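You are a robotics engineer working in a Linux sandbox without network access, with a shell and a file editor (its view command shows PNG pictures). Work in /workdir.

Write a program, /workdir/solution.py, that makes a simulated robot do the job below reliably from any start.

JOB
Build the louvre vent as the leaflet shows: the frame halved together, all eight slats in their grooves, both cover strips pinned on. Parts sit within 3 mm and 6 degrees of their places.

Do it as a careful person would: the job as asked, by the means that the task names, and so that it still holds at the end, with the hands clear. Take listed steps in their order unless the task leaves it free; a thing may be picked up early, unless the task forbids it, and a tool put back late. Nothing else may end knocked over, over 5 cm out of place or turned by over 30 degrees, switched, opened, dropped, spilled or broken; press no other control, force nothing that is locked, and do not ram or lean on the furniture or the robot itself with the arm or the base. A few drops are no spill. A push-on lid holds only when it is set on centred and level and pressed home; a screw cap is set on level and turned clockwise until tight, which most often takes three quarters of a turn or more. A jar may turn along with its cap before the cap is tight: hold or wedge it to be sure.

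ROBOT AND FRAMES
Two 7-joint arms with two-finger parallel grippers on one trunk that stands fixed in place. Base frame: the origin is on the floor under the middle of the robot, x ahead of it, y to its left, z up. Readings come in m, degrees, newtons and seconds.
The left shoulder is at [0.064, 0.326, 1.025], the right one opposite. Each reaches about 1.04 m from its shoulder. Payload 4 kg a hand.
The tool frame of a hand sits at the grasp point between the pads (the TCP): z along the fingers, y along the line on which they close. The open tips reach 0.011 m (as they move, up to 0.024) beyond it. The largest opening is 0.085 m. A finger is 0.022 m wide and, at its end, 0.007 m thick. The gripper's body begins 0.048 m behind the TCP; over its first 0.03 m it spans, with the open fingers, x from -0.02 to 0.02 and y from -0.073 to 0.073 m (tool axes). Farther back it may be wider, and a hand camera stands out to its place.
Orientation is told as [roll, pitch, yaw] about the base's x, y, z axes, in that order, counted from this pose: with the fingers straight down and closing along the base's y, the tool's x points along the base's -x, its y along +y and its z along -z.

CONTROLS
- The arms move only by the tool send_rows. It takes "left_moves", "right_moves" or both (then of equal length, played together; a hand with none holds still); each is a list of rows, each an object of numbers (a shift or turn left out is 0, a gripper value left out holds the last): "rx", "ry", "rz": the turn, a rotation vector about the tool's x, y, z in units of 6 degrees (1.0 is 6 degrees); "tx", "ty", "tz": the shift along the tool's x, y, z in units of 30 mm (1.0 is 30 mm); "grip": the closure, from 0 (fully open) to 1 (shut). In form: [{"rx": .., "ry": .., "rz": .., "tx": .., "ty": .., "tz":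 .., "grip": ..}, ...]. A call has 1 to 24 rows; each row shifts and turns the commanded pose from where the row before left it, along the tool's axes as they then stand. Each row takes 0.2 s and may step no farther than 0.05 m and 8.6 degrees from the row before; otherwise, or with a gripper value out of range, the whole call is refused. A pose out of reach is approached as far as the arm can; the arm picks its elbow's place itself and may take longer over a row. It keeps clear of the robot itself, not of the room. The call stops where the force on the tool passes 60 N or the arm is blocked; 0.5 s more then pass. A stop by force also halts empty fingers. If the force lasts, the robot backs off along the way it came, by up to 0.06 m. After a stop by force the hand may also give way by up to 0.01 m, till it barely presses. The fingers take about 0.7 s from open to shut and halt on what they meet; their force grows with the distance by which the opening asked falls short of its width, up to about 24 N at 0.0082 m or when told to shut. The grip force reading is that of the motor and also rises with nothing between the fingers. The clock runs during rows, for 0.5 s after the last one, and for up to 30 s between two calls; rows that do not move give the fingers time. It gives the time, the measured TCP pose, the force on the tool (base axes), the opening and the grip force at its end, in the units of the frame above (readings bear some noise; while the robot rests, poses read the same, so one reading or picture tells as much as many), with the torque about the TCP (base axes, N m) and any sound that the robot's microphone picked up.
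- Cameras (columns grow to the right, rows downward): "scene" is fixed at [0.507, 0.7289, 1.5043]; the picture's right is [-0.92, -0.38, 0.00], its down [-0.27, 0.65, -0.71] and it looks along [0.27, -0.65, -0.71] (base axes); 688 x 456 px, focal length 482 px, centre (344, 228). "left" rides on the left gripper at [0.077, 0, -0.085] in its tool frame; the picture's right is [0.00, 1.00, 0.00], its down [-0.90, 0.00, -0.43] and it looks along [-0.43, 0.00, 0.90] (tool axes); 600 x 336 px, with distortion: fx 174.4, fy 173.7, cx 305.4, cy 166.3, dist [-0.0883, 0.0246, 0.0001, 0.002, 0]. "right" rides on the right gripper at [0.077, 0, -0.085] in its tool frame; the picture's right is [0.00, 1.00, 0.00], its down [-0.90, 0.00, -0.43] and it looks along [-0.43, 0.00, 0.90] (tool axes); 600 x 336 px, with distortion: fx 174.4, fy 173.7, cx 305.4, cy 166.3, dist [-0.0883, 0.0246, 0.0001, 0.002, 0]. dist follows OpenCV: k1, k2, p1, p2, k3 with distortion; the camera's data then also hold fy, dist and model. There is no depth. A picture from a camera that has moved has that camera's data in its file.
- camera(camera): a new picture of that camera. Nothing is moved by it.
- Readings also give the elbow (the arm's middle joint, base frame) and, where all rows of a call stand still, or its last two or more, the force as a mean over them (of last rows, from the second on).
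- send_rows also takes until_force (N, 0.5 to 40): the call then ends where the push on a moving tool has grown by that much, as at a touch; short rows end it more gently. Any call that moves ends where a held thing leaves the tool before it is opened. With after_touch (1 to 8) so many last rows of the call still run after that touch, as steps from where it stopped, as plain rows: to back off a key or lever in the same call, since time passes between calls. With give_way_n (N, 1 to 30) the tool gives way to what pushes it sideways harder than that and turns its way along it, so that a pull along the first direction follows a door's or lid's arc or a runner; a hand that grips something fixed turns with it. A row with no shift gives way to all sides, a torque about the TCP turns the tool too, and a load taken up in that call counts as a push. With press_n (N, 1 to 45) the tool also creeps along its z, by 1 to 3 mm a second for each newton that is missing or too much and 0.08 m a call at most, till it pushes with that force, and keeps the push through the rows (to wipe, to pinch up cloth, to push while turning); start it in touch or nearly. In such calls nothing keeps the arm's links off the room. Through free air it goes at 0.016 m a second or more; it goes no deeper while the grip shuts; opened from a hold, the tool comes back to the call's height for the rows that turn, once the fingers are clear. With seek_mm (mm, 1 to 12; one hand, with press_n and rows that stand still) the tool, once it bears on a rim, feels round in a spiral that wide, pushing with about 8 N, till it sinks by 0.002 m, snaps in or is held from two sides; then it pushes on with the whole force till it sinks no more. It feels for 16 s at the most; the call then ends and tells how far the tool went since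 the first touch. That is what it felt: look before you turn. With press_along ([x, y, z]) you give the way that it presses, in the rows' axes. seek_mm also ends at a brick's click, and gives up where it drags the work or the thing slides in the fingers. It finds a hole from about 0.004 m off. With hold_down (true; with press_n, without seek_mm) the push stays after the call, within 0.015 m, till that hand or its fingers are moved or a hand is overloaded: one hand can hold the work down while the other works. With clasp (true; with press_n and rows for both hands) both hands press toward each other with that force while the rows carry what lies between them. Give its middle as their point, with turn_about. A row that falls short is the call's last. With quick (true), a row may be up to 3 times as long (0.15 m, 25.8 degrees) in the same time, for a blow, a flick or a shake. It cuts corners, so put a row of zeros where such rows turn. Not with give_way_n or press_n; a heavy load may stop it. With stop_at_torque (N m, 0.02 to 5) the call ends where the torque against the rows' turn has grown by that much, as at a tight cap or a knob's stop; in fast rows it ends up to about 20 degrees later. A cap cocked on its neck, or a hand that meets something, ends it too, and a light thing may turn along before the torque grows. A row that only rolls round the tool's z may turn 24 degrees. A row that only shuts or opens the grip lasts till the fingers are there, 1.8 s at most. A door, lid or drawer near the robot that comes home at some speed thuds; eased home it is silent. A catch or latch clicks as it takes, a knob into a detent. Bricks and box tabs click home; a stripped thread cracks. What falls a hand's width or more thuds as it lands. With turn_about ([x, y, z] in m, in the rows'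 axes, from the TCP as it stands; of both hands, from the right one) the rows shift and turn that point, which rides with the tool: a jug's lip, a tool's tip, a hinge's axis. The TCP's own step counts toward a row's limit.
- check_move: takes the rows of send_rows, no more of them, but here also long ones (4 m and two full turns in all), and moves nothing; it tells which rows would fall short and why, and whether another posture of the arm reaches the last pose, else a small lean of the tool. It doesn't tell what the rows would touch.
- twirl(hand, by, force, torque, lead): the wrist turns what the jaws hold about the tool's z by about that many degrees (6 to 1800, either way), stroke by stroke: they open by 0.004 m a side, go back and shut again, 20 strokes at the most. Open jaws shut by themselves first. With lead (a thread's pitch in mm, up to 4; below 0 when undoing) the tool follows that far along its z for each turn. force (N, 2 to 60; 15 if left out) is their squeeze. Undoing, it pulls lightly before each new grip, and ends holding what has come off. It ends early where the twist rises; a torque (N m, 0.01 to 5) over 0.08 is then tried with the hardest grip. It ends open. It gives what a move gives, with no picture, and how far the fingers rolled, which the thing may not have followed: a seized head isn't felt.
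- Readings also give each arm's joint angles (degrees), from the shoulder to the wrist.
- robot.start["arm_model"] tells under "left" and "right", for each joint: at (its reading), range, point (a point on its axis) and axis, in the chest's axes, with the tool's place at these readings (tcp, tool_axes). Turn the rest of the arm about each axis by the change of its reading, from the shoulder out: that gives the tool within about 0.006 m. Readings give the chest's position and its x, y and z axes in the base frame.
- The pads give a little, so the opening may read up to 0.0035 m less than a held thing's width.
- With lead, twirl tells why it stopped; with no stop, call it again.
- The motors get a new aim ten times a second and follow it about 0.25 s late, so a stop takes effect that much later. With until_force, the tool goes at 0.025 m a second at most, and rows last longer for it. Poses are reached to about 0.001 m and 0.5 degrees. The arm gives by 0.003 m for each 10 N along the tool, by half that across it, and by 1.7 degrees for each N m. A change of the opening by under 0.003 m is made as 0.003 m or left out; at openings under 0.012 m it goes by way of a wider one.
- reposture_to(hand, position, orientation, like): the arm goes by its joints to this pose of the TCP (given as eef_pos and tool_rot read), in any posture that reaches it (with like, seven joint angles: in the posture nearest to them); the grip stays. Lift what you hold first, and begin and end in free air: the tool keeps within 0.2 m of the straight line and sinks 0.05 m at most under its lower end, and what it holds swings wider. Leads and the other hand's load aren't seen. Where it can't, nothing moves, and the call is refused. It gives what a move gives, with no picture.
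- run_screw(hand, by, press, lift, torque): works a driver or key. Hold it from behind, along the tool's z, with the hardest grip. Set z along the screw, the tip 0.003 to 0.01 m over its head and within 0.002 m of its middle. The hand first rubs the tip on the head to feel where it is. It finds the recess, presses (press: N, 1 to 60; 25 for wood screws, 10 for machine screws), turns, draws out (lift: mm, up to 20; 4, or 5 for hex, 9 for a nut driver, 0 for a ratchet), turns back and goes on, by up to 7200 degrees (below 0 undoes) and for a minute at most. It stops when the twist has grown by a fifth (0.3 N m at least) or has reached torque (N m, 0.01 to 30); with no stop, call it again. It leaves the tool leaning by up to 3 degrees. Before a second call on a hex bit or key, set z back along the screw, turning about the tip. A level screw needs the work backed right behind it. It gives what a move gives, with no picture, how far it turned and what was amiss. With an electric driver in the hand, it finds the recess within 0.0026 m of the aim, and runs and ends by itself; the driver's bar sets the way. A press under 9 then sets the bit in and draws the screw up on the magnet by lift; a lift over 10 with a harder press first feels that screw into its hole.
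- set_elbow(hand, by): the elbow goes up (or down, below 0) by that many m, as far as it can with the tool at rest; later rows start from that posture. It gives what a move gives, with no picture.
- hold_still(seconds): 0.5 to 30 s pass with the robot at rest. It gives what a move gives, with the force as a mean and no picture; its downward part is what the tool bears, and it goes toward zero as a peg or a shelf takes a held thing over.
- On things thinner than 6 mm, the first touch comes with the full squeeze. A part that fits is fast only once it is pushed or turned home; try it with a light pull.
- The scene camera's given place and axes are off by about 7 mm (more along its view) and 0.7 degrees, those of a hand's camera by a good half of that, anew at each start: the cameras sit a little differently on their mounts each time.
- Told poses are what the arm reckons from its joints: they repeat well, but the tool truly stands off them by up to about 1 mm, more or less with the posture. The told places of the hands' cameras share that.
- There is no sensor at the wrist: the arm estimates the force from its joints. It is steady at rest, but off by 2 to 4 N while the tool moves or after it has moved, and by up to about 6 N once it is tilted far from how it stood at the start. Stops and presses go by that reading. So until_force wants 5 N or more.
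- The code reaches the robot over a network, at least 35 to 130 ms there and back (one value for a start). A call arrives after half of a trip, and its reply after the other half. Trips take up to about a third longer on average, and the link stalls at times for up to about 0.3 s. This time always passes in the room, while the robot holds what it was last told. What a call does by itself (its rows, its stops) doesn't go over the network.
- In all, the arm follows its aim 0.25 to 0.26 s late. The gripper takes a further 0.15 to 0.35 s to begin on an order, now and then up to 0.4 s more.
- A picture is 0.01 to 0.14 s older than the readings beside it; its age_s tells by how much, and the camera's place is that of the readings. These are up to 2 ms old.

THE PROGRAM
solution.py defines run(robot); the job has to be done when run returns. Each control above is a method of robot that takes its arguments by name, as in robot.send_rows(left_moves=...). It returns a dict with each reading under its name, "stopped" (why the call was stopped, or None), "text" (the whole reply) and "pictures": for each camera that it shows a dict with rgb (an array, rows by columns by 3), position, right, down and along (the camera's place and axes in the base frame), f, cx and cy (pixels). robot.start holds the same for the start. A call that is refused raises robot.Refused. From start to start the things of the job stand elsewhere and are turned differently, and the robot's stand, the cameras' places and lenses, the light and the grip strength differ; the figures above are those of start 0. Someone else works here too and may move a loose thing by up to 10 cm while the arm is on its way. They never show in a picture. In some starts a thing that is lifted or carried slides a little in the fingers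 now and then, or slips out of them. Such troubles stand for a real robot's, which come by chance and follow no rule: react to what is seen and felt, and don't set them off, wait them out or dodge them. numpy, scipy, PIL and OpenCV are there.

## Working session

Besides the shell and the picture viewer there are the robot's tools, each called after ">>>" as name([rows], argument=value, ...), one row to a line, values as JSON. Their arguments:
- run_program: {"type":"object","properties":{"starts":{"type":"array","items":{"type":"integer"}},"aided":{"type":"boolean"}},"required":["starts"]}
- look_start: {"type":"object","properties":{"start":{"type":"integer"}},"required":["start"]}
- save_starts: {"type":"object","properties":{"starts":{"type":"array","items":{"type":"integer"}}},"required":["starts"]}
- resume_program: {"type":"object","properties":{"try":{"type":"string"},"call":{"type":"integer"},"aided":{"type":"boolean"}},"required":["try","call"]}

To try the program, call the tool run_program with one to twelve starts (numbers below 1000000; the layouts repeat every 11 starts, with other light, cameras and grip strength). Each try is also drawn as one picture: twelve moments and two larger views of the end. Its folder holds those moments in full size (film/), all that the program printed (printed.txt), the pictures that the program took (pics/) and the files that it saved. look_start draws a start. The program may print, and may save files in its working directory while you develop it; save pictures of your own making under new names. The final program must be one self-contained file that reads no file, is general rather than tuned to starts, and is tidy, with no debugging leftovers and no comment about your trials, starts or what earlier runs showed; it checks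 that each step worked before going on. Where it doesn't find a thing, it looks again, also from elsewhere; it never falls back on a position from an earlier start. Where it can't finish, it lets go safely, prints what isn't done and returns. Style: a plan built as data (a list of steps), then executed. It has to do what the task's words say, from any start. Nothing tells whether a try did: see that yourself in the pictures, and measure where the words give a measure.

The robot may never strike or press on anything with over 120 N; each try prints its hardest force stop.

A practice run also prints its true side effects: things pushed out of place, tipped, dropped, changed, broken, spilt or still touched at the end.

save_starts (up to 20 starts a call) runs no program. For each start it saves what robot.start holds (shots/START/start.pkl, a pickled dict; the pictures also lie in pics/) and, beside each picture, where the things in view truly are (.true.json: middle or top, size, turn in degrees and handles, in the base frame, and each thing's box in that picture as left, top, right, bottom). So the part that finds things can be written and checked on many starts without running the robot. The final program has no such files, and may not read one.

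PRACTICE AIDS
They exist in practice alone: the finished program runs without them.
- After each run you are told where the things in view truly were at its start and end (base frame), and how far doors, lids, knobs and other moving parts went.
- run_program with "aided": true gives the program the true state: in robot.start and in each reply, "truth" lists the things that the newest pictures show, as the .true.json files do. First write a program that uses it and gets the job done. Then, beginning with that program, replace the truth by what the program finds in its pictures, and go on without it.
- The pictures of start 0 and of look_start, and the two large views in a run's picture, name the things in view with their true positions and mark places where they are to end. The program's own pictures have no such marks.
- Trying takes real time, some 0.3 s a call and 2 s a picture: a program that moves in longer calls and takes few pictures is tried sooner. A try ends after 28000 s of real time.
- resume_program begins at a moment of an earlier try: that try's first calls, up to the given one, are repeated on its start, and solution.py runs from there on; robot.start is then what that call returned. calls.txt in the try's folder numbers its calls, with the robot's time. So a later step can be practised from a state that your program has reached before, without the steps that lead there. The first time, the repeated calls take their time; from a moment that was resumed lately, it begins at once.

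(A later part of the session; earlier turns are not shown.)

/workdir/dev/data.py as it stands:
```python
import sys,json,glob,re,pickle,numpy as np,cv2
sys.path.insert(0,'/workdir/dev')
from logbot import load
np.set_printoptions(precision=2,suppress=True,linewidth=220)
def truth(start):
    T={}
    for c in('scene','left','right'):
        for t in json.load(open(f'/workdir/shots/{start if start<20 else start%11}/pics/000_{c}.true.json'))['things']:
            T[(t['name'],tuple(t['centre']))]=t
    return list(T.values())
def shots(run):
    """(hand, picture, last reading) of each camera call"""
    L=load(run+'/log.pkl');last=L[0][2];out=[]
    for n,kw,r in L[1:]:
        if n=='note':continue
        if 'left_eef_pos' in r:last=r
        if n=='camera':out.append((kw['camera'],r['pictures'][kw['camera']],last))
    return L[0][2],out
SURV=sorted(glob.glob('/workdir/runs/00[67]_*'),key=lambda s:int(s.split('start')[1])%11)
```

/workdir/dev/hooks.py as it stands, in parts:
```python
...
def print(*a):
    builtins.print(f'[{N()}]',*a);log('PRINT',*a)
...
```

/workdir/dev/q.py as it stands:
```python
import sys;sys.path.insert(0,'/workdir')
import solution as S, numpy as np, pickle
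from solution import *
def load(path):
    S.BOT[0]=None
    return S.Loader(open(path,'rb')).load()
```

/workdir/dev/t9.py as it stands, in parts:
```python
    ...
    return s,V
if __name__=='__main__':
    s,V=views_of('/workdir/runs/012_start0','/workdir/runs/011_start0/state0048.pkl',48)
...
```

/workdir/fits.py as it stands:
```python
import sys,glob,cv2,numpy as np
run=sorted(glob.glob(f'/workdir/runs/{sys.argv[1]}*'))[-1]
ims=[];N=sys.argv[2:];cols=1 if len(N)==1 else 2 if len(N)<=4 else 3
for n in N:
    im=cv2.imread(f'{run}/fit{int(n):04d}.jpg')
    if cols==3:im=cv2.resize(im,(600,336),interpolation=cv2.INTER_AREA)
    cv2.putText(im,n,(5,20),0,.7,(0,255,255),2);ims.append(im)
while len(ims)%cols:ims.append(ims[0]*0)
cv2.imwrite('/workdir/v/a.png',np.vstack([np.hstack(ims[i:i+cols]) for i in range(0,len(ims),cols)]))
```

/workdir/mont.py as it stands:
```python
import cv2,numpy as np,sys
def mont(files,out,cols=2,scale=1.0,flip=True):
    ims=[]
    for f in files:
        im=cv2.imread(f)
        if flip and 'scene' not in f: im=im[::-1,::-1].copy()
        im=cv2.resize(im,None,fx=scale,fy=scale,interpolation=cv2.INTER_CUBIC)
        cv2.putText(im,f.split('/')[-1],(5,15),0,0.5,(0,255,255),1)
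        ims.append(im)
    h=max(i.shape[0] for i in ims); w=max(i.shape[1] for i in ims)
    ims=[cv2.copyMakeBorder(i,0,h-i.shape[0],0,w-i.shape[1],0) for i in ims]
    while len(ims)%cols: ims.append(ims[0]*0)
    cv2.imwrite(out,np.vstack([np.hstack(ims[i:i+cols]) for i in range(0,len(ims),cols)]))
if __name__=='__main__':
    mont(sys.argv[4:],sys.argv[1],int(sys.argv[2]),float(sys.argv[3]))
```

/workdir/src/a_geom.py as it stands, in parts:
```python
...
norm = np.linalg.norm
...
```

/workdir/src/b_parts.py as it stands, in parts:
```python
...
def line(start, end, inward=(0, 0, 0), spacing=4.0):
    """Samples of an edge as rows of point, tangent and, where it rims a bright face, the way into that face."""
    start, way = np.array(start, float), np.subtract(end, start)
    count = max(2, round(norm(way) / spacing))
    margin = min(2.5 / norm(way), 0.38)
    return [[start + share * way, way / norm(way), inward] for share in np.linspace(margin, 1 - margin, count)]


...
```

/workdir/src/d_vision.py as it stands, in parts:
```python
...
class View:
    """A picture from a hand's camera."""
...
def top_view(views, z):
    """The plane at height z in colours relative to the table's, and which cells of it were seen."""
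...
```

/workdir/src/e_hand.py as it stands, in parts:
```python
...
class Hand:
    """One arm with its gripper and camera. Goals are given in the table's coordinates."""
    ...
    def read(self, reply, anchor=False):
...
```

View /workdir/v/a.png

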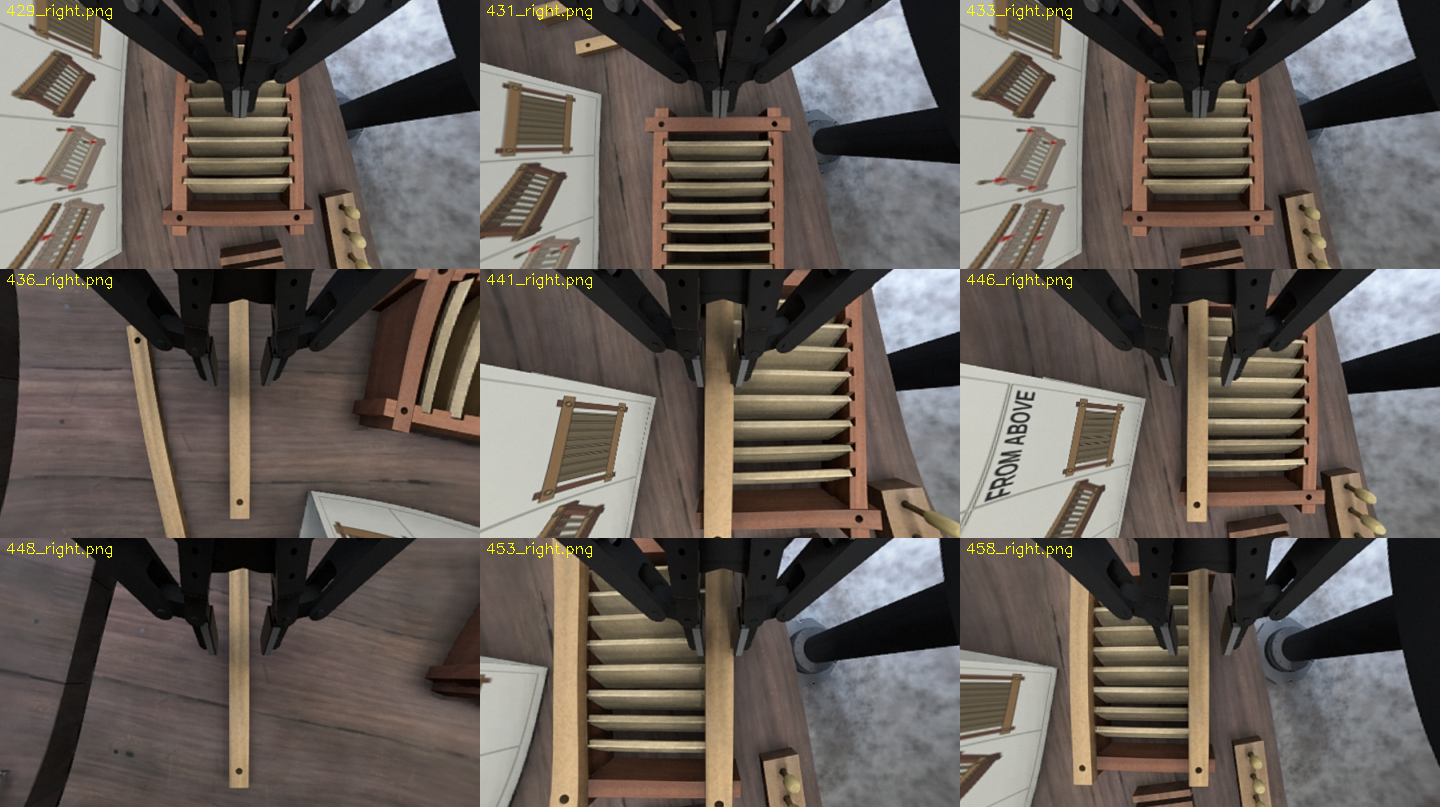

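```bash
cd /workdir; cat > dev/ray.py <<'E'
import json,numpy as np,cv2
def ray(path,u,v):
    j=json.load(open(path));j=j.get('camera',j)
    K=np.array([[j['f'],0,j['cx']],[0,j.get('fy',j['f']),j['cy']],[0,0,1]])
    x,y=cv2.undistortPoints(np.array([[[u,v]]],float),K,np.array(j.get('dist',[0]*5),float))[0,0]
    return 1000*np.array(j['position']),x*np.array(j['right'])+y*np.array(j['down'])+np.array(j['along'])
def on(path,u,v,z=740):
    p,d=ray(path,u,v);return (p+d*(z-p[2])/d[2]).round()
E
head -c 600 runs/029_start8/pics/436_right.json; echo; cd dev; python - <<'E'
from ray import *
P='/workdir/runs/029_start8/pics/'
print(on(P+'436_right.json',209,57.5),on(P+'431_right.json',448,219),on(P+'433_right.json',599-(1084-960)/.8,335-250/.8))
print('after',on(P+'441_right.json',599-(656-480)/.8,335-(397-269)/.8),on(P+'446_right.json',599-(1145-960)/.8,335-(398-269)/.8))
for s in np.linspace(0,1,11):
    h=np.array([715,-343])*(1-s)+s*np.array([776,-38]);a=np.radians(1+77*s)
    print(round(s,1),(h+186*np.array([np.cos(a),np.sin(a)])).round())
E
cd ..; python mont.py v/a.png 4 0.55 shots/{0,1,2,3,4,5,6,7,8,9,10}/pics/000_scene.png
```

```text
{"position": [0.7521, -0.3444, 0.9298], "right": [0.0198, -0.9998, -0.0017], "down": [-0.9994, -0.0199, 0.0273], "along": [-0.0273, 0.0011, -0.9996], "f": 174.4, "cx": 305.4, "cy": 166.3, "fy": 173.7, "dist": [-0.0883, 0.0246, 0.0001, 0.002, 0], "model": "radial", "age_s": 0.048}
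[ 869. -232.  740.] [ 867. -247.  740.] [930. 173. 740.]
after [862. -34. 740.] [862. -35. 740.]
0.0 [ 901. -340.]
0.1 [ 905. -284.]
0.2 [ 906. -229.]
0.3 [ 903. -176.]
0.4 [ 897. -123.]
0.5 [889. -72.]
0.6 [878. -24.]
0.7 [865.  23.]
0.8 [849.  66.]
0.9 [833. 107.]
1.0 [815. 144.]
```

View /workdir/v/a.png

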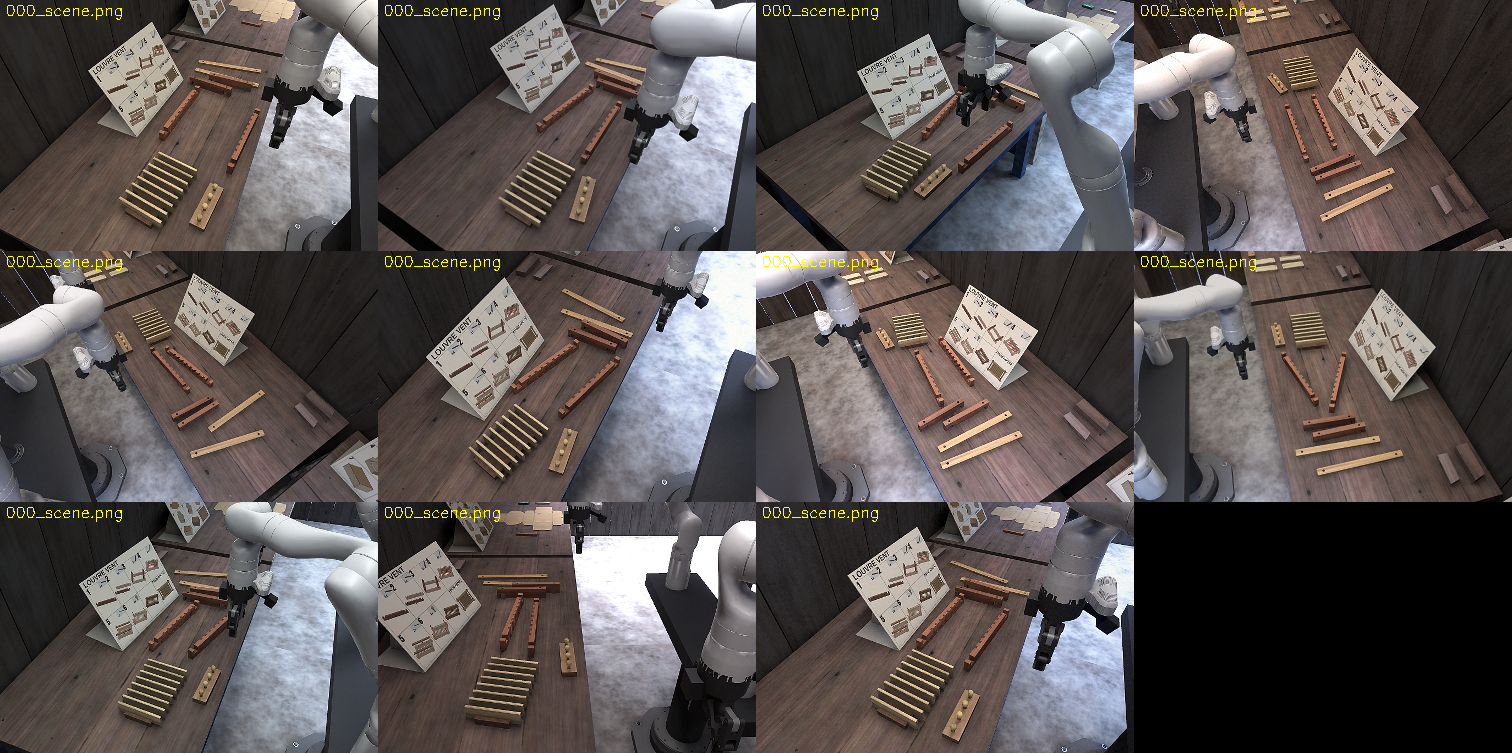

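```bash
cd /workdir; sed -n 1,200p dev/logbot.py; cat dev/t9.py | head -30; cat > dev/leaf.py <<'E'
import sys;sys.path.insert(0,'/workdir/dev')
from q import *
from data import shots,SURV
class H:
    pass
def views_of(run,count=9):
    start,sh=shots(run)
    class R:pass
    r=R();r.start=start
    hands={n:Hand(r,n) for n in('left','right')};out=[]
    for n,pic,last in sh[:count]:
        h=hands[n];h.read(last);out.append(View(h,pic))
    return out
if __name__=='__main__':
    S.QUIET[0]=True
    ims=[]
    for run in SURV:
        v=views_of(run);c,seen=top_view(v,740)
        im=np.clip(c*70,0,255).astype(np.uint8)[::-1,::-1,::-1].copy()
        for x in(800,900,1000):cv2.line(im,(0,(1050-x)//2),(600,(1050-x)//2),(0,255,0),1)
        cv2.putText(im,run[-8:],(5,280),0,.6,(0,255,255),1);ims.append(im[:,50:550])
    ims+=[ims[0]*0]*(-len(ims)%3)
    cv2.imwrite('/workdir/v/a.png',np.vstack([np.hstack(ims[i:i+3]) for i in range(0,len(ims),3)]))
E
python dev/leaf.py
```

```text
"""Development wrapper: records every call and reply."""
import pickle, time
class LogBot:
    def __init__(self, robot):
        self._r = robot; self.start = robot.start; self.Refused = robot.Refused
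        self.f = open('log.pkl', 'wb'); pickle.dump(('start', {}, dict(robot.start)), self.f); self.n = 0
    def note(self, tag, data):
        pickle.dump(('note', tag, data), self.f); self.f.flush()
    def __getattr__(self, name):
        fn = getattr(self._r, name)
        def call(**kw):
            r = fn(**kw); self.n += 1; self.last = r; self.r_time = r.get("time_s", self.__dict__.get("r_time"))
            pickle.dump((name, kw, dict(r)), self.f); self.f.flush()
            return r
        return call
def load(path):
    out = []
    with open(path, 'rb') as f:
        while True:
            try: out.append(pickle.load(f))
            except EOFError: return out
from lib import *
def views_of(run,state,off=0):
    s=pickle.load(open(state,'rb'));st=pickle.load(open('/workdir/shots/0/start.pkl','rb'));H={h:Hand(Fake(st),h) for h in('left','right')}
    for h in H:H[h].eye=s['hands'][h]['eye'];H[h].margin=4
    L=load(run+'/log.pkl');V={};last=L[0][2]
    for i,(n,kw,r) in enumerate(L[1:],1+off):
        if 'left_eef_pos' in r:last=r
        if n=='camera':H[kw['camera']].read(last);V[i]=View(H[kw['camera']],r['pictures'][kw['camera']]);V[i].truth=r.get('truth')
    return s,V
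if __name__=='__main__':
    s,V=views_of('/workdir/runs/012_start0','/workdir/runs/011_start0/state0048.pkl',48)
    for n in (56,62,65,67,86,89,91):print(n,[(t['name'],t['centre']) for t in V[n].truth if 'vent' in t['name']])
    ims=[cv2.resize((255*(V[n].lens['rgb']/255.)**.7).astype(np.uint8)[::-1,::-1,::-1][170:336,200:400],None,fx=4,fy=4,interpolation=cv2.INTER_CUBIC) for n in(62,86)];tile(ims,2)
```

View /workdir/v/a.png

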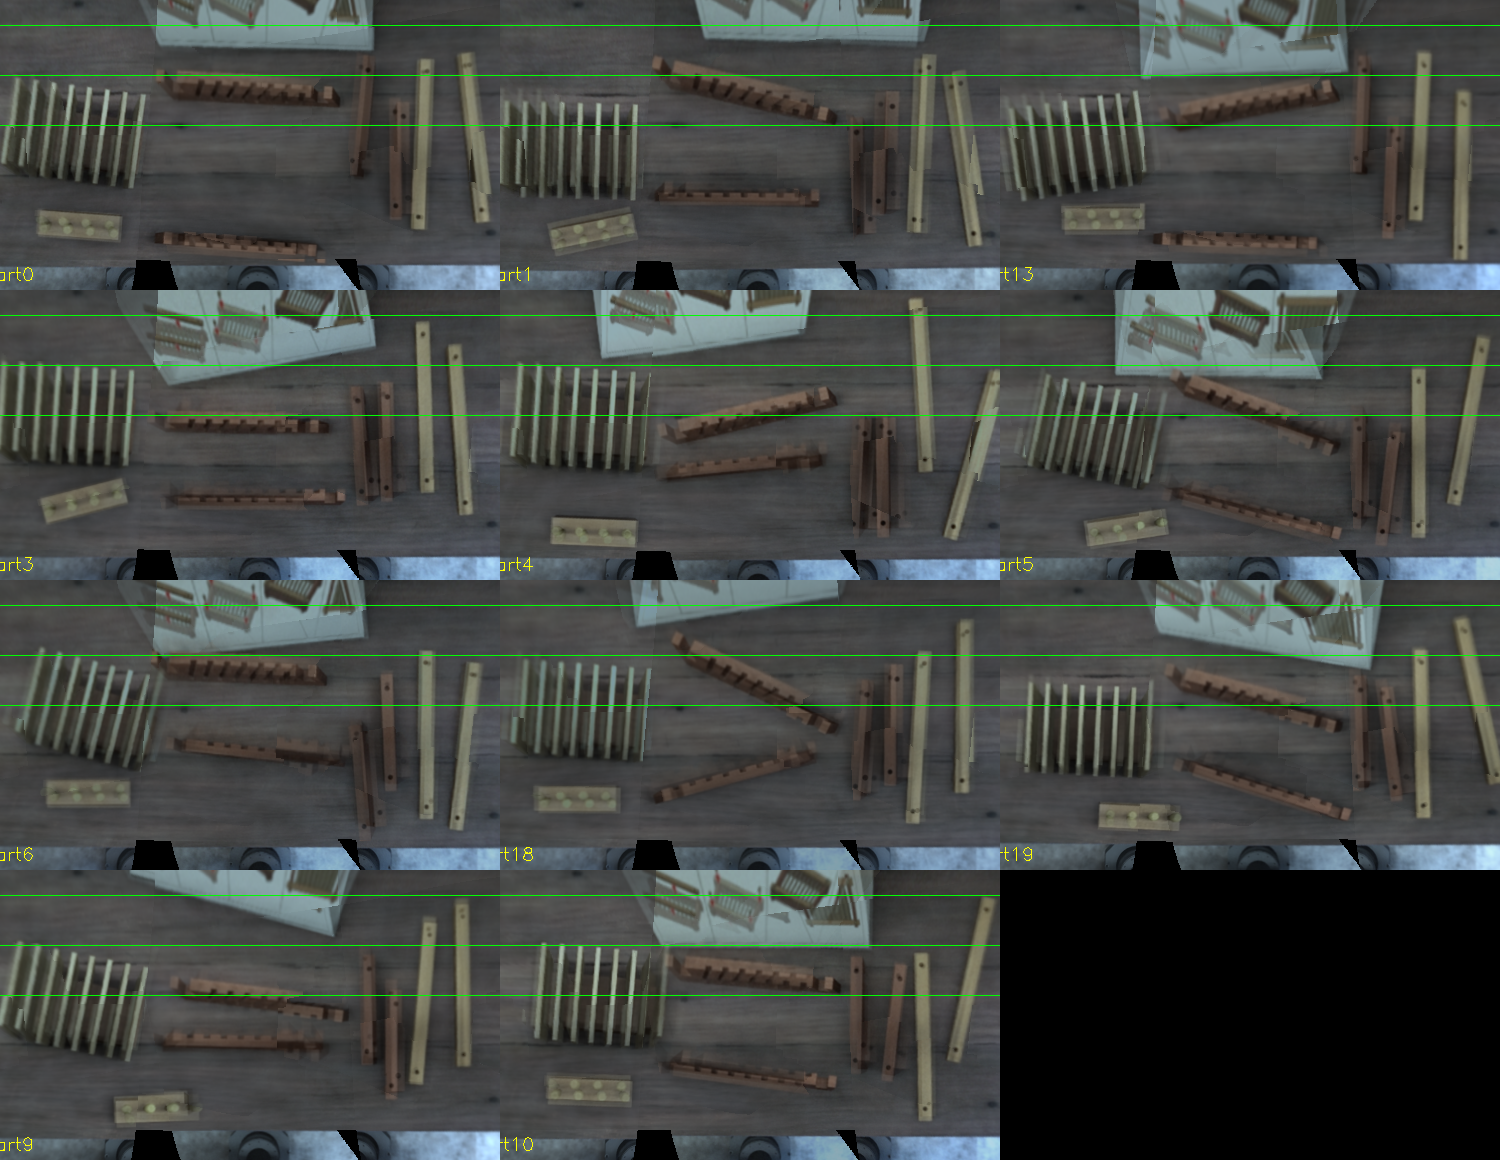

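```bash
cd /workdir/dev; python - <<'E'
from ray import *
P='/workdir/start0/pics/000_scene.json'
f,b,r=on(P,248,249),on(P,205,221),on(P,327,134)
print(f,b,r,np.linalg.norm(r-f))
for z in range(940,1060,20):print(z,on(P,161,127,z),on(P,276,40,z))
E
```

```text
[965. 160. 740.] [1100.  122.  740.] [ 984. -302.  740.] 462.3905275846381
940 [1191.   77.  940.] [1169. -389.  940.]
960 [1167.  100.  960.] [1145. -350.  960.]
980 [1143.  123.  980.] [1122. -310.  980.]
1000 [1118.  146. 1000.] [1098. -270. 1000.]
1020 [1094.  169. 1020.] [1075. -231. 1020.]
1040 [1070.  192. 1040.] [1051. -191. 1040.]
```

```bash
cd /workdir; for r in 5 8; do grep "st 7[23][0-9]" runs/029_start$r/dev.txt | cut -c1-120; done; python - <<'E'
import cv2,glob,numpy as np
ims=[]
for r in ['029_start5','029_start10','029_start1','027_start7','027_start2','026_start3']:
    f=sorted(glob.glob(f'/workdir/runs/{r}/film/*'));a,b=cv2.imread(f[0]),cv2.imread(f[-1])
    im=cv2.resize(np.clip(cv2.absdiff(a,b).astype(int)*3+a//4,0,255).astype(np.uint8),(480,300));cv2.putText(im,r,(5,20),0,.6,(0,255,255),1);ims.append(im)
cv2.imwrite('/workdir/v/a.png',np.vstack([np.hstack(ims[:3]),np.hstack(ims[3:])]))
E
```

```text
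[78]   move right [727.  140.9 841.6] err [-0.32  0.84  0.28] F [ 0.3  0.3 -0.1] w 0.0 st 731 
[80]   move right [727.3 140.4 810. ] err [-0.02  0.34  2.68] F [-1.  -1.4  3.3] w 0.0 st 727 
[81]   move right [726.3 140.5 840. ] err [-1.02  0.44 -1.32] F [-1.4 -1.  -2.1] w 0.0 st 730 
[141]   move left [745.2 166.  854.9] err [-0.92 -1.05 -0.41] F [0.3 0.1 0. ] w 0.0 st 720 
[211]   move left [682.6 -33.8 853.7] err [-32.84 -59.53  -2.03] F [-0.5 -1.3  0.4] w 0.0 st 735 
[225]   move left [667.6 -78.7 853.8] err [-41.62 -76.01  -2.33] F [-1.1  0.2  1.1] w 0.0 st 735 
[232]   move left [ 649.8 -137.4  836. ] err [-0.14 -0.23  0.46] F [-0.6  0.5 -0.3] w 8.0 st 723 
[234]   move left [ 649.6 -134.9  832.6] err [-0.23 -0.61  0.41] F [-1.3 -0.2  0. ] w 8.0 st 720 
[239]   move left [ 655.  -120.3  852.9] err [-48.77 -89.33  -3.1 ] F [-1.   0.2  0.6] w 0.0 st 734 
[255]   move right [785.9 -34.3 825.4] err [0.02 0.46 0.02] F [-1.  -0.6  0.1] w 26.0 st 725 
[257]   move right [786.3 -35.4 818.6] err [ 0.59 -0.11  1.06] F [-1.   1.7  0.8] w 26.0 st 724 
[258]   move right [786.3 -35.4 814.6] err [ 0.59 -0.11  0.76] F [-1.9 -0.1 -0.6] w 26.0 st 724 
[260]   move right [785.6 -35.5 864.5] err [-0.09 -0.25  0.66] F [-1.8  0.2  0.8] w 40.0 st 731 
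[78]   move right [717.6 139.5 839.8] err [ 0.1  -0.7  -0.72] F [0.2 0.  2. ] w 0.0 st 723 
[80]   move right [717.5 140.4 809.4] err [-0.    0.2   2.88] F [-1.2  1.4  5.5] w 0.0 st 720 
[81]   move right [716.3 140.3 838.9] err [-1.2   0.1  -1.62] F [0.  1.3 0.5] w 0.0 st 723 
[350]   move left [662.6 -74.3 852.8] err [-39.51 -69.77  -2.22] F [-0.6 -0.8  0. ] w 0.0 st 735 
[371]   move left [ 643.  -139.5  835.1] err [ 0.64 -0.14  0.37] F [ 0.4 -0.1 -1.4] w 8.0 st 721 
[378]   move left [ 649.  -119.3  852.1] err [-47.72 -86.29  -3.33] F [-0.3 -0.1 -1. ] w 0.0 st 734 
```

View /workdir/v/a.png

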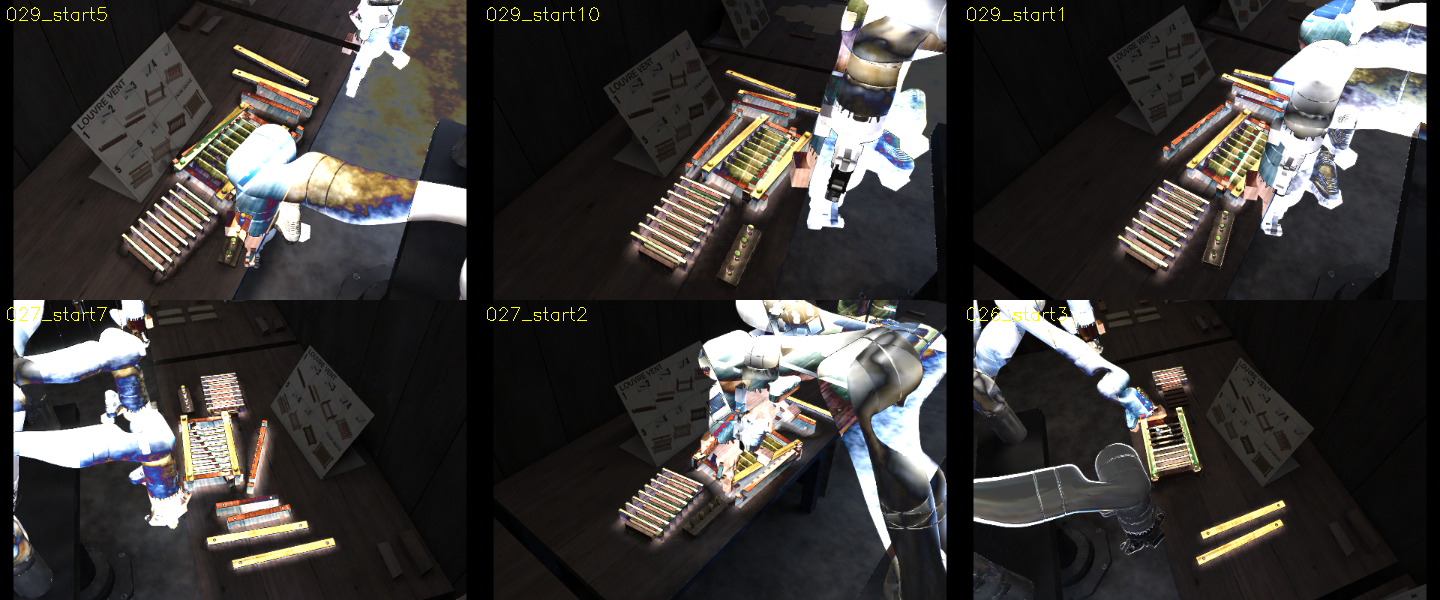

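```bash
cd /workdir; ./lg 029_start1 301 337 all | grep -v "slat" | cut -c1-150
```

```text
[301]   move right [588.9  -6.7 866.4] err [-0.17 -0.49 -0.66] F [-2.   0.8  0.9] w 40.0 st 554 
[302] fit right 1 warp [ 0.01 -0.01  0.08 -0.04  0.   -0.  ] ((6, 4, 2.5, 2),)
[302]        cover strip 2  [ 0.69  0.31 -0.   -0.   -0.    0.1 ] [[92, 97], [11, 11]]  TRUE [ 0.6 -0.1  0.3]
[303]   move right [590.6  -6.1 842.5] err [0.89 0.04 0.47] F [ 0.5 -0.2  2.1] w 40.0 st 550 
[304]   move right [589.2  -5.9 811.5] err [-0.51  0.26 -0.53] F [ 0.2 -0.3  3.2] w 40.0 st 545 
[306]   move right [588.8  -3.5 823.2] err [-0.81  0.12 -0.33] F [-1.3 -0.2  1.1] w 25.9 st 548 
[307] fit right 1 warp [ 0.01  0.   -0.2   0.01  0.06  0.  ] ((6, 4, 2.5, 2),)
[307]        frame  [ 0.65  0.02  0.    0.   -0.   -0.  ] [[0, 0], [0, 0]]  
[307]        far side  [ 0.65  0.01  0.    0.   -0.   -0.  ] [[0, 0], [0, 0]] missed TRUE [-1.   0.6  0.3]
[307]        near side  [ 0.65  0.03 -0.    0.   -0.   -0.  ] [[0, 0], [0, 0]] missed TRUE [-0.   0.5  0.3]
[307]        end 1  [ 0.66  0.02  0.    0.   -0.   -0.  ] [[48, 48], [5, 5]]  TRUE [-0.8  0.7  0.3]
[307]        end 2  [ 0.64  0.02  0.    0.   -0.   -0.  ] [[0, 0], [0, 0]] missed TRUE [-0.6  0.7  0.3]
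[307]        cover strip 1  [ 0.66  0.23  0.    0.   -0.    0.09] [[90, 90], [6, 6]]  TRUE [0.  0.1 0.3]
[307]        cover strip 2 HELD [ 0.18  2.37 -1.86 -0.14  0.04  0.06] [[43, 44], [3, 3]]  TRUE [ 0.4 -1.8  2.8] BIG at [0.594, 0.018, 0.802] yaw 78.0 
[307] NOTE_GRIP 3.3
[308]   move right [589.8  -6.  817. ] err [ 0.17 -0.02  0.42] F [-1.2  0.2  0.1] w 25.9 st 546 
[309]   move right [589.1  -6.  812.7] err [-0.53 -0.02 -0.18] F [-0.5  0.3  0.6] w 25.9 st 545 
[311]   move right [589.9  -6.5 863.5] err [ 0.31 -0.52  0.62] F [-0.2  0.1  2.2] w 40.0 st 554 
[312] fit right 1 warp [-0.    0.   -0.09 -0.    0.07  0.  ] ((6, 4, 2.5, 2),)
[312]        frame  [-0.22 -0.01  0.   -0.   -0.   -0.05] [[0, 0], [0, 0]]  
[312]        far side  [-0.22 -0.08  0.   -0.   -0.   -0.05] [[0, 0], [0, 0]] missed TRUE [-0.8  0.6  0.3]
[312]        near side  [-0.22  0.05 -0.   -0.   -0.   -0.05] [[0, 0], [0, 0]] missed TRUE [0.2 0.5 0.3]
[312]        end 1  [-0.11 -0.01  0.   -0.   -0.   -0.05] [[50, 50], [10, 10]]  TRUE [-0.7  0.7  0.3]
[312]        end 2  [-0.33 -0.01  0.   -0.   -0.   -0.05] [[0, 0], [0, 0]] missed TRUE [-0.3  0.7  0.3]
[312]        cover strip 1  [-0.03 -0.19  0.   -0.   -0.   -0.04] [[90, 90], [11, 11]]  TRUE [0.  0.3 0.3]
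[312]        cover strip 2  [ 0.18 -2.3  -0.   -0.   -0.    0.  ] [[94, 97], [11, 11]]  TRUE [-0.2  0.9  0.3]
[312] PRINT cover strip 2: the holes of the cover strip 2 are not over those of the frame
[312] ---- begin cover strip 2
[313]   move right [590.2  -6.1 867.2] err [0.74 0.14 0.03] F [ 0.1 -0.6  1. ] w 40.0 st 556 
[314] fit right 1 warp [ 0.01 -0.01  0.06 -0.02  0.   -0.  ] ((6, 4, 2.5, 2),)
[314]        cover strip 2  [ 0.49  0.54 -0.   -0.    0.   -0.01] [[95, 97], [11, 11]]  TRUE [-0.7  0.4  0.3]
[315]   move right [590.   -5.7 841.6] err [ 0.07  0.13 -0.44] F [ 0.5 -0.4  2. ] w 40.0 st 550 
[316]   move right [589.6  -5.6 811.7] err [-0.33  0.24 -0.34] F [-0.2 -0.2  1.8] w 40.0 st 545 
[318]   move right [589.6  -3.8 823.7] err [-0.44 -0.24 -0.03] F [-0.4 -0.5  1.4] w 25.9 st 547 
[319] fit right 1 warp [ 0.01  0.   -0.17  0.03  0.03 -0.  ] ((6, 4, 2.5, 2),)
[319]        frame  [ 0.42  0.16  0.    0.   -0.    0.05] [[0, 0], [0, 0]]  
[319]        far side  [ 0.42  0.24  0.    0.   -0.    0.05] [[0, 0], [0, 0]] missed TRUE [-1.2  0.4  0.3]
[319]        near side  [ 0.42  0.09 -0.    0.   -0.    0.05] [[0, 0], [0, 0]] missed TRUE [-0.2  0.4  0.3]
[319]        end 1  [ 0.29  0.16  0.    0.   -0.    0.05] [[47, 48], [5, 5]]  TRUE [-1.   0.5  0.3]
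[319]        end 2  [ 0.55  0.16 -0.    0.   -0.    0.05] [[0, 0], [0, 0]] missed TRUE [-0.8  0.5  0.3]
[319]        cover strip 1  [ 0.36  0.21  0.    0.   -0.    0.03] [[90, 90], [6, 6]]  TRUE [-0.3  0.   0.3]
[319]        cover strip 2 HELD [ 0.09  1.78 -2.91  0.36  0.02 -0.  ] [[47, 48], [3, 3]]  TRUE [-0.2 -2.   3.5] BIG at [0.594, 0.017, 0.802] yaw 78.0 
[319] NOTE_GRIP 2.6
[320]   move right [590.1  -4.9 817.4] err [-0.03  0.09 -0.58] F [-1.3  0.2  1.6] w 25.9 st 547 
[321]   move right [590.6  -4.6 813.8] err [ 0.47  0.39 -0.48] F [-0.8 -0.6  1.3] w 25.9 st 547 
[323]   move right [589.7  -5.2 864.4] err [-0.4  -0.19  0.12] F [-0.5 -0.3 -0.2] w 40.0 st 554 
[324] fit right 1 warp [-0.01 -0.    0.05  0.02  0.07  0.  ] ((6, 4, 2.5, 2),)
[324]        frame  [-0.47  0.2  -0.    0.   -0.    0.06] [[0, 0], [0, 0]]  
[324]        far side  [-0.47  0.28  0.    0.   -0.    0.06] [[0, 0], [0, 0]] missed TRUE [-0.7  0.1  0.3]
[324]        near side  [-0.47  0.11 -0.    0.   -0.    0.06] [[0, 0], [0, 0]] missed TRUE [0.3 0.3 0.3]
[324]        end 1  [-0.62  0.2   0.    0.   -0.    0.06] [[50, 50], [10, 10]]  TRUE [-0.4  0.3  0.3]
[324]        end 2  [-0.32  0.2  -0.    0.   -0.    0.06] [[0, 0], [0, 0]] missed TRUE [-0.5  0.3  0.3]
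[324]        cover strip 1  [-0.39  0.15  0.    0.   -0.   -0.01] [[90, 90], [11, 11]]  TRUE [ 0.1 -0.1  0.3]
[324]        cover strip 2  [-0.33 -1.77 -0.   -0.   -0.    0.03] [[96, 97], [11, 11]]  TRUE [ 0.1 -0.2  0.3]
[324] ==== cover strip 2
[324] ---- begin pin 1
[325]   move right [ 479.7 -400.8 1019.3] err [-0.25 -0.8  -0.49] F [-1.1  1.4  0.6] w 40.0 st 522 
[326]   move left [597.8 262.  852. ] err [ 0.11 -0.61 -0.36] F [-0.6 -1.9 -1.4] w 25.9 st 410 
[327] fit left 1 warp [-0.01  0.25 -0.19 -0.01  0.03  0.04] ((6, 4, 2.5, 2),)
[327]        pin block  [-0.34 -0.68  0.    0.    0.    0.03] [[36, 36], [14, 14]]  
[328]   move left [597.4 261.6 827.8] err [ 0.01 -0.35  0.1 ] F [-0.9 -1.  -1.5] w 25.9 st 404 
[329]   move left [597.  262.  797.4] err [-0.39  0.02 -0.3 ] F [-2.1 -1.3 -1.4] w 25.9 st 400 
[331] CAN_FOLLOW True
[331] CHOOSE_ROUTE [array([ 721., -154.,  777.])]
[332]   move left [ 709.8 -148.8  864.5] err [-0.31  0.04 -0.57] F [-0.5 -1.  -1. ] w 16.0 st 675 
[333] fit left 1 warp [-0.    0.01 -0.01 -0.01  0.01  0.01] ((6, 4, 2.5, 2),)
[333]        frame  [-0.24 -0.02  0.    0.   -0.   -0.1 ] [[0, 0], [0, 0]]  
[333]        far side  [-0.24 -0.16  0.    0.   -0.   -0.1 ] [[0, 0], [0, 0]] missed TRUE [-0.5  0.3  0.3]
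[333]        near side  [-0.24  0.12 -0.    0.   -0.   -0.1 ] [[0, 0], [0, 0]] missed TRUE [0.5 0.1 0.3]
[333]        end 1  [-0.   -0.02  0.    0.   -0.   -0.1 ] [[0, 0], [0, 0]] missed TRUE [-0.4  0.3  0.3]
[333]        end 2  [-0.48 -0.02 -0.    0.   -0.   -0.1 ] [[31, 31], [0, 0]]  TRUE [-0.   0.4  0.3]
[333]        cover strip 1  [-0.27  0.12  0.    0.   -0.   -0.15] [[76, 85], [7, 11]]  TRUE [ 0.3 -0.2  0.3]
[333]        cover strip 2  [-0.25  0.12 -0.    0.   -0.   -0.1 ] [[0, 0], [0, 0]] missed TRUE [ 0.3 -0.3  0.3]
[333]        pin 1 HELD [ 0.44  0.33  0.02 -0.   -0.    0.  ] [[6, 6], [5, 5]]  TRUE [-299.2  405.1  -65.8] BIG at [0.612, 0.338, 0.769] yaw -92.0 til
[334]   move left [ 709.8 -148.5  848. ] err [ 0.27  0.08 -1.1 ] F [-1.   1.5 -2.2] w 16.0 st 672 
[335]   move left [ 709.9 -148.5  847.2] err [0.28 0.05 0.42] F [-0.7  1.  -1.6] w 16.0 st 672 
[336]   move left [ 709.6 -148.4  844.7] err [-0.    0.15 -0.13] F [-0.6  1.  -1.5] w 16.0 st 672 
[337]   move left [ 709.9 -148.5  842.7] err [ 0.31  0.06 -0.18] F [-1.1  1.  -0.9] w 16.0 st 672 
```

```bash
cd /workdir; ./lg 029_start10 264 324 fits | grep -v "end [12] \|side " | cut -c1-150; python fits.py 029_start10 283 288 295 300
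```

```text
[264] fit right 2 warp [ 0.    0.08 -0.    0.    0.02 -0.01] ((6, 4, 2.5, 2),)
[264] SIDE_ERRORS [0.64 0.38]
[264] ==== squaring the louvre
[264] ---- begin cover strip 1
[266] fit right 1 warp [ 0.    0.    0.09 -0.03  0.    0.  ] ((6, 4, 2.5, 2),)
[266]        cover strip 1  [ 0.07 -0.3  -0.   -0.    0.   -0.02] [[97, 97], [11, 11]]  TRUE [-0.1  0.1  0.3]
[271] fit right 1 warp [-0.    0.    0.05 -0.04  0.05  0.  ] ((6, 4, 2.5, 2),)
[271]        cover strip 1 HELD [ 0.31  1.15 -0.68 -0.14  0.05  0.15] [[47, 47], [3, 3]]  TRUE [-0.4 -0.6  1.5]
[271] NOTE_GRIP 1.6
[276] fit right 1 warp [-0.    0.   -0.34 -0.03 -0.02 -0.  ] ((6, 4, 2.5, 2),)
[276]        cover strip 1  [-0.63 -0.11  0.   -0.   -0.   -0.08] [[94, 96], [11, 11]]  TRUE [-0.  -0.4  0.3]
[276] ==== cover strip 1
[276] ---- begin cover strip 2
[278] fit right 1 warp [ 0.    0.   -0.02  0.01 -0.    0.  ] ((6, 4, 2.5, 2),)
[278]        cover strip 2  [ 0.04 -0.13  0.    0.    0.   -0.06] [[97, 97], [11, 11]]  TRUE [0.2 0.1 0.3]
[283] fit right 1 warp [ 0.02  0.02 -0.1  -0.    0.04  0.  ] ((6, 4, 2.5, 2),)
[283]        cover strip 1  [ 0.53 -0.98  0.    0.   -0.    0.05] [[91, 91], [6, 6]]  TRUE [-0.5  0.5  0.3]
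[283]        cover strip 2 HELD [ 0.15  2.13 -2.72 -0.14  0.04 -0.  ] [[48, 48], [3, 3]]  TRUE [-0.7 -1.4  2.9] BIG at [0.594, 0.019, 0.803] yaw 77.0 
[283] NOTE_GRIP 3.8
[288] fit right 1 warp [-0.01 -0.02  0.03  0.    0.09  0.  ] ((6, 4, 2.5, 2),)
[288]        cover strip 1  [-0.33  0.77  0.   -0.   -0.    0.02] [[90, 90], [11, 11]]  TRUE [-0.2 -0.2  0.3]
[288]        cover strip 2  [-0.19 -2.2  -0.   -0.   -0.    0.04] [[92, 96], [11, 11]]  TRUE [0.2 0.4 0.3]
[288] PRINT cover strip 2: the holes of the cover strip 2 are not over those of the frame
[288] ---- begin cover strip 2
[290] fit right 1 warp [ 0.   -0.    0.07  0.01  0.    0.  ] ((6, 4, 2.5, 2),)
[290]        cover strip 2  [ 0.09  0.05 -0.    0.    0.   -0.04] [[94, 96], [11, 11]]  TRUE [0.1 0.4 0.3]
[295] fit right 1 warp [ 0.01  0.01 -0.09  0.02  0.06  0.  ] ((6, 4, 2.5, 2),)
[295]        cover strip 1  [ 0.14 -0.26  0.    0.   -0.   -0.03] [[90, 90], [6, 6]]  TRUE [-0.3  0.   0.3]
[295]        cover strip 2 HELD [ 0.24  2.19 -1.99 -0.31  0.06  0.02] [[47, 48], [3, 3]]  TRUE [ 0.3 -1.7  2.6] BIG at [0.595, 0.018, 0.802] yaw 77.0 
[295] NOTE_GRIP 3.7
[300] fit right 1 warp [-0.01  0.    0.02  0.01  0.08  0.  ] ((6, 4, 2.5, 2),)
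[300]        cover strip 1  [-1.   -0.26  0.   -0.   -0.   -0.08] [[90, 90], [11, 11]]  TRUE [0.7 0.3 0.3]
[300]        cover strip 2  [-1.09 -2.42 -0.   -0.   -0.   -0.09] [[92, 95], [11, 11]]  TRUE [1.3 0.2 0.3]
[300] PRINT cover strip 2: the holes of the cover strip 2 are not over those of the frame
[300] ---- begin cover strip 2
[302] fit right 1 warp [ 0.01 -0.01  0.08 -0.04  0.   -0.  ] ((6, 4, 2.5, 2),)
[302]        cover strip 2  [ 0.69  0.31 -0.   -0.   -0.    0.1 ] [[92, 97], [11, 11]]  TRUE [ 0.6 -0.1  0.3]
[307] fit right 1 warp [ 0.01  0.   -0.2   0.01  0.06  0.  ] ((6, 4, 2.5, 2),)
[307]        cover strip 1  [ 0.66  0.23  0.    0.   -0.    0.09] [[90, 90], [6, 6]]  TRUE [0.  0.1 0.3]
[307]        cover strip 2 HELD [ 0.18  2.37 -1.86 -0.14  0.04  0.06] [[43, 44], [3, 3]]  TRUE [ 0.4 -1.8  2.8] BIG at [0.594, 0.018, 0.802] yaw 78.0 
[307] NOTE_GRIP 3.3
[312] fit right 1 warp [-0.    0.   -0.09 -0.    0.07  0.  ] ((6, 4, 2.5, 2),)
[312]        cover strip 1  [-0.03 -0.19  0.   -0.   -0.   -0.04] [[90, 90], [11, 11]]  TRUE [0.  0.3 0.3]
[312]        cover strip 2  [ 0.18 -2.3  -0.   -0.   -0.    0.  ] [[94, 97], [11, 11]]  TRUE [-0.2  0.9  0.3]
[312] PRINT cover strip 2: the holes of the cover strip 2 are not over those of the frame
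[312] ---- begin cover strip 2
[314] fit right 1 warp [ 0.01 -0.01  0.06 -0.02  0.   -0.  ] ((6, 4, 2.5, 2),)
[314]        cover strip 2  [ 0.49  0.54 -0.   -0.    0.   -0.01] [[95, 97], [11, 11]]  TRUE [-0.7  0.4  0.3]
[319] fit right 1 warp [ 0.01  0.   -0.17  0.03  0.03 -0.  ] ((6, 4, 2.5, 2),)
[319]        cover strip 1  [ 0.36  0.21  0.    0.   -0.    0.03] [[90, 90], [6, 6]]  TRUE [-0.3  0.   0.3]
[319]        cover strip 2 HELD [ 0.09  1.78 -2.91  0.36  0.02 -0.  ] [[47, 48], [3, 3]]  TRUE [-0.2 -2.   3.5] BIG at [0.594, 0.017, 0.802] yaw 78.0 
[319] NOTE_GRIP 2.6
[324] fit right 1 warp [-0.01 -0.    0.05  0.02  0.07  0.  ] ((6, 4, 2.5, 2),)
[324]        cover strip 1  [-0.39  0.15  0.    0.   -0.   -0.01] [[90, 90], [11, 11]]  TRUE [ 0.1 -0.1  0.3]
[324]        cover strip 2  [-0.33 -1.77 -0.   -0.   -0.    0.03] [[96, 97], [11, 11]]  TRUE [ 0.1 -0.2  0.3]
[324] ==== cover strip 2
[324] ---- begin pin 1
```

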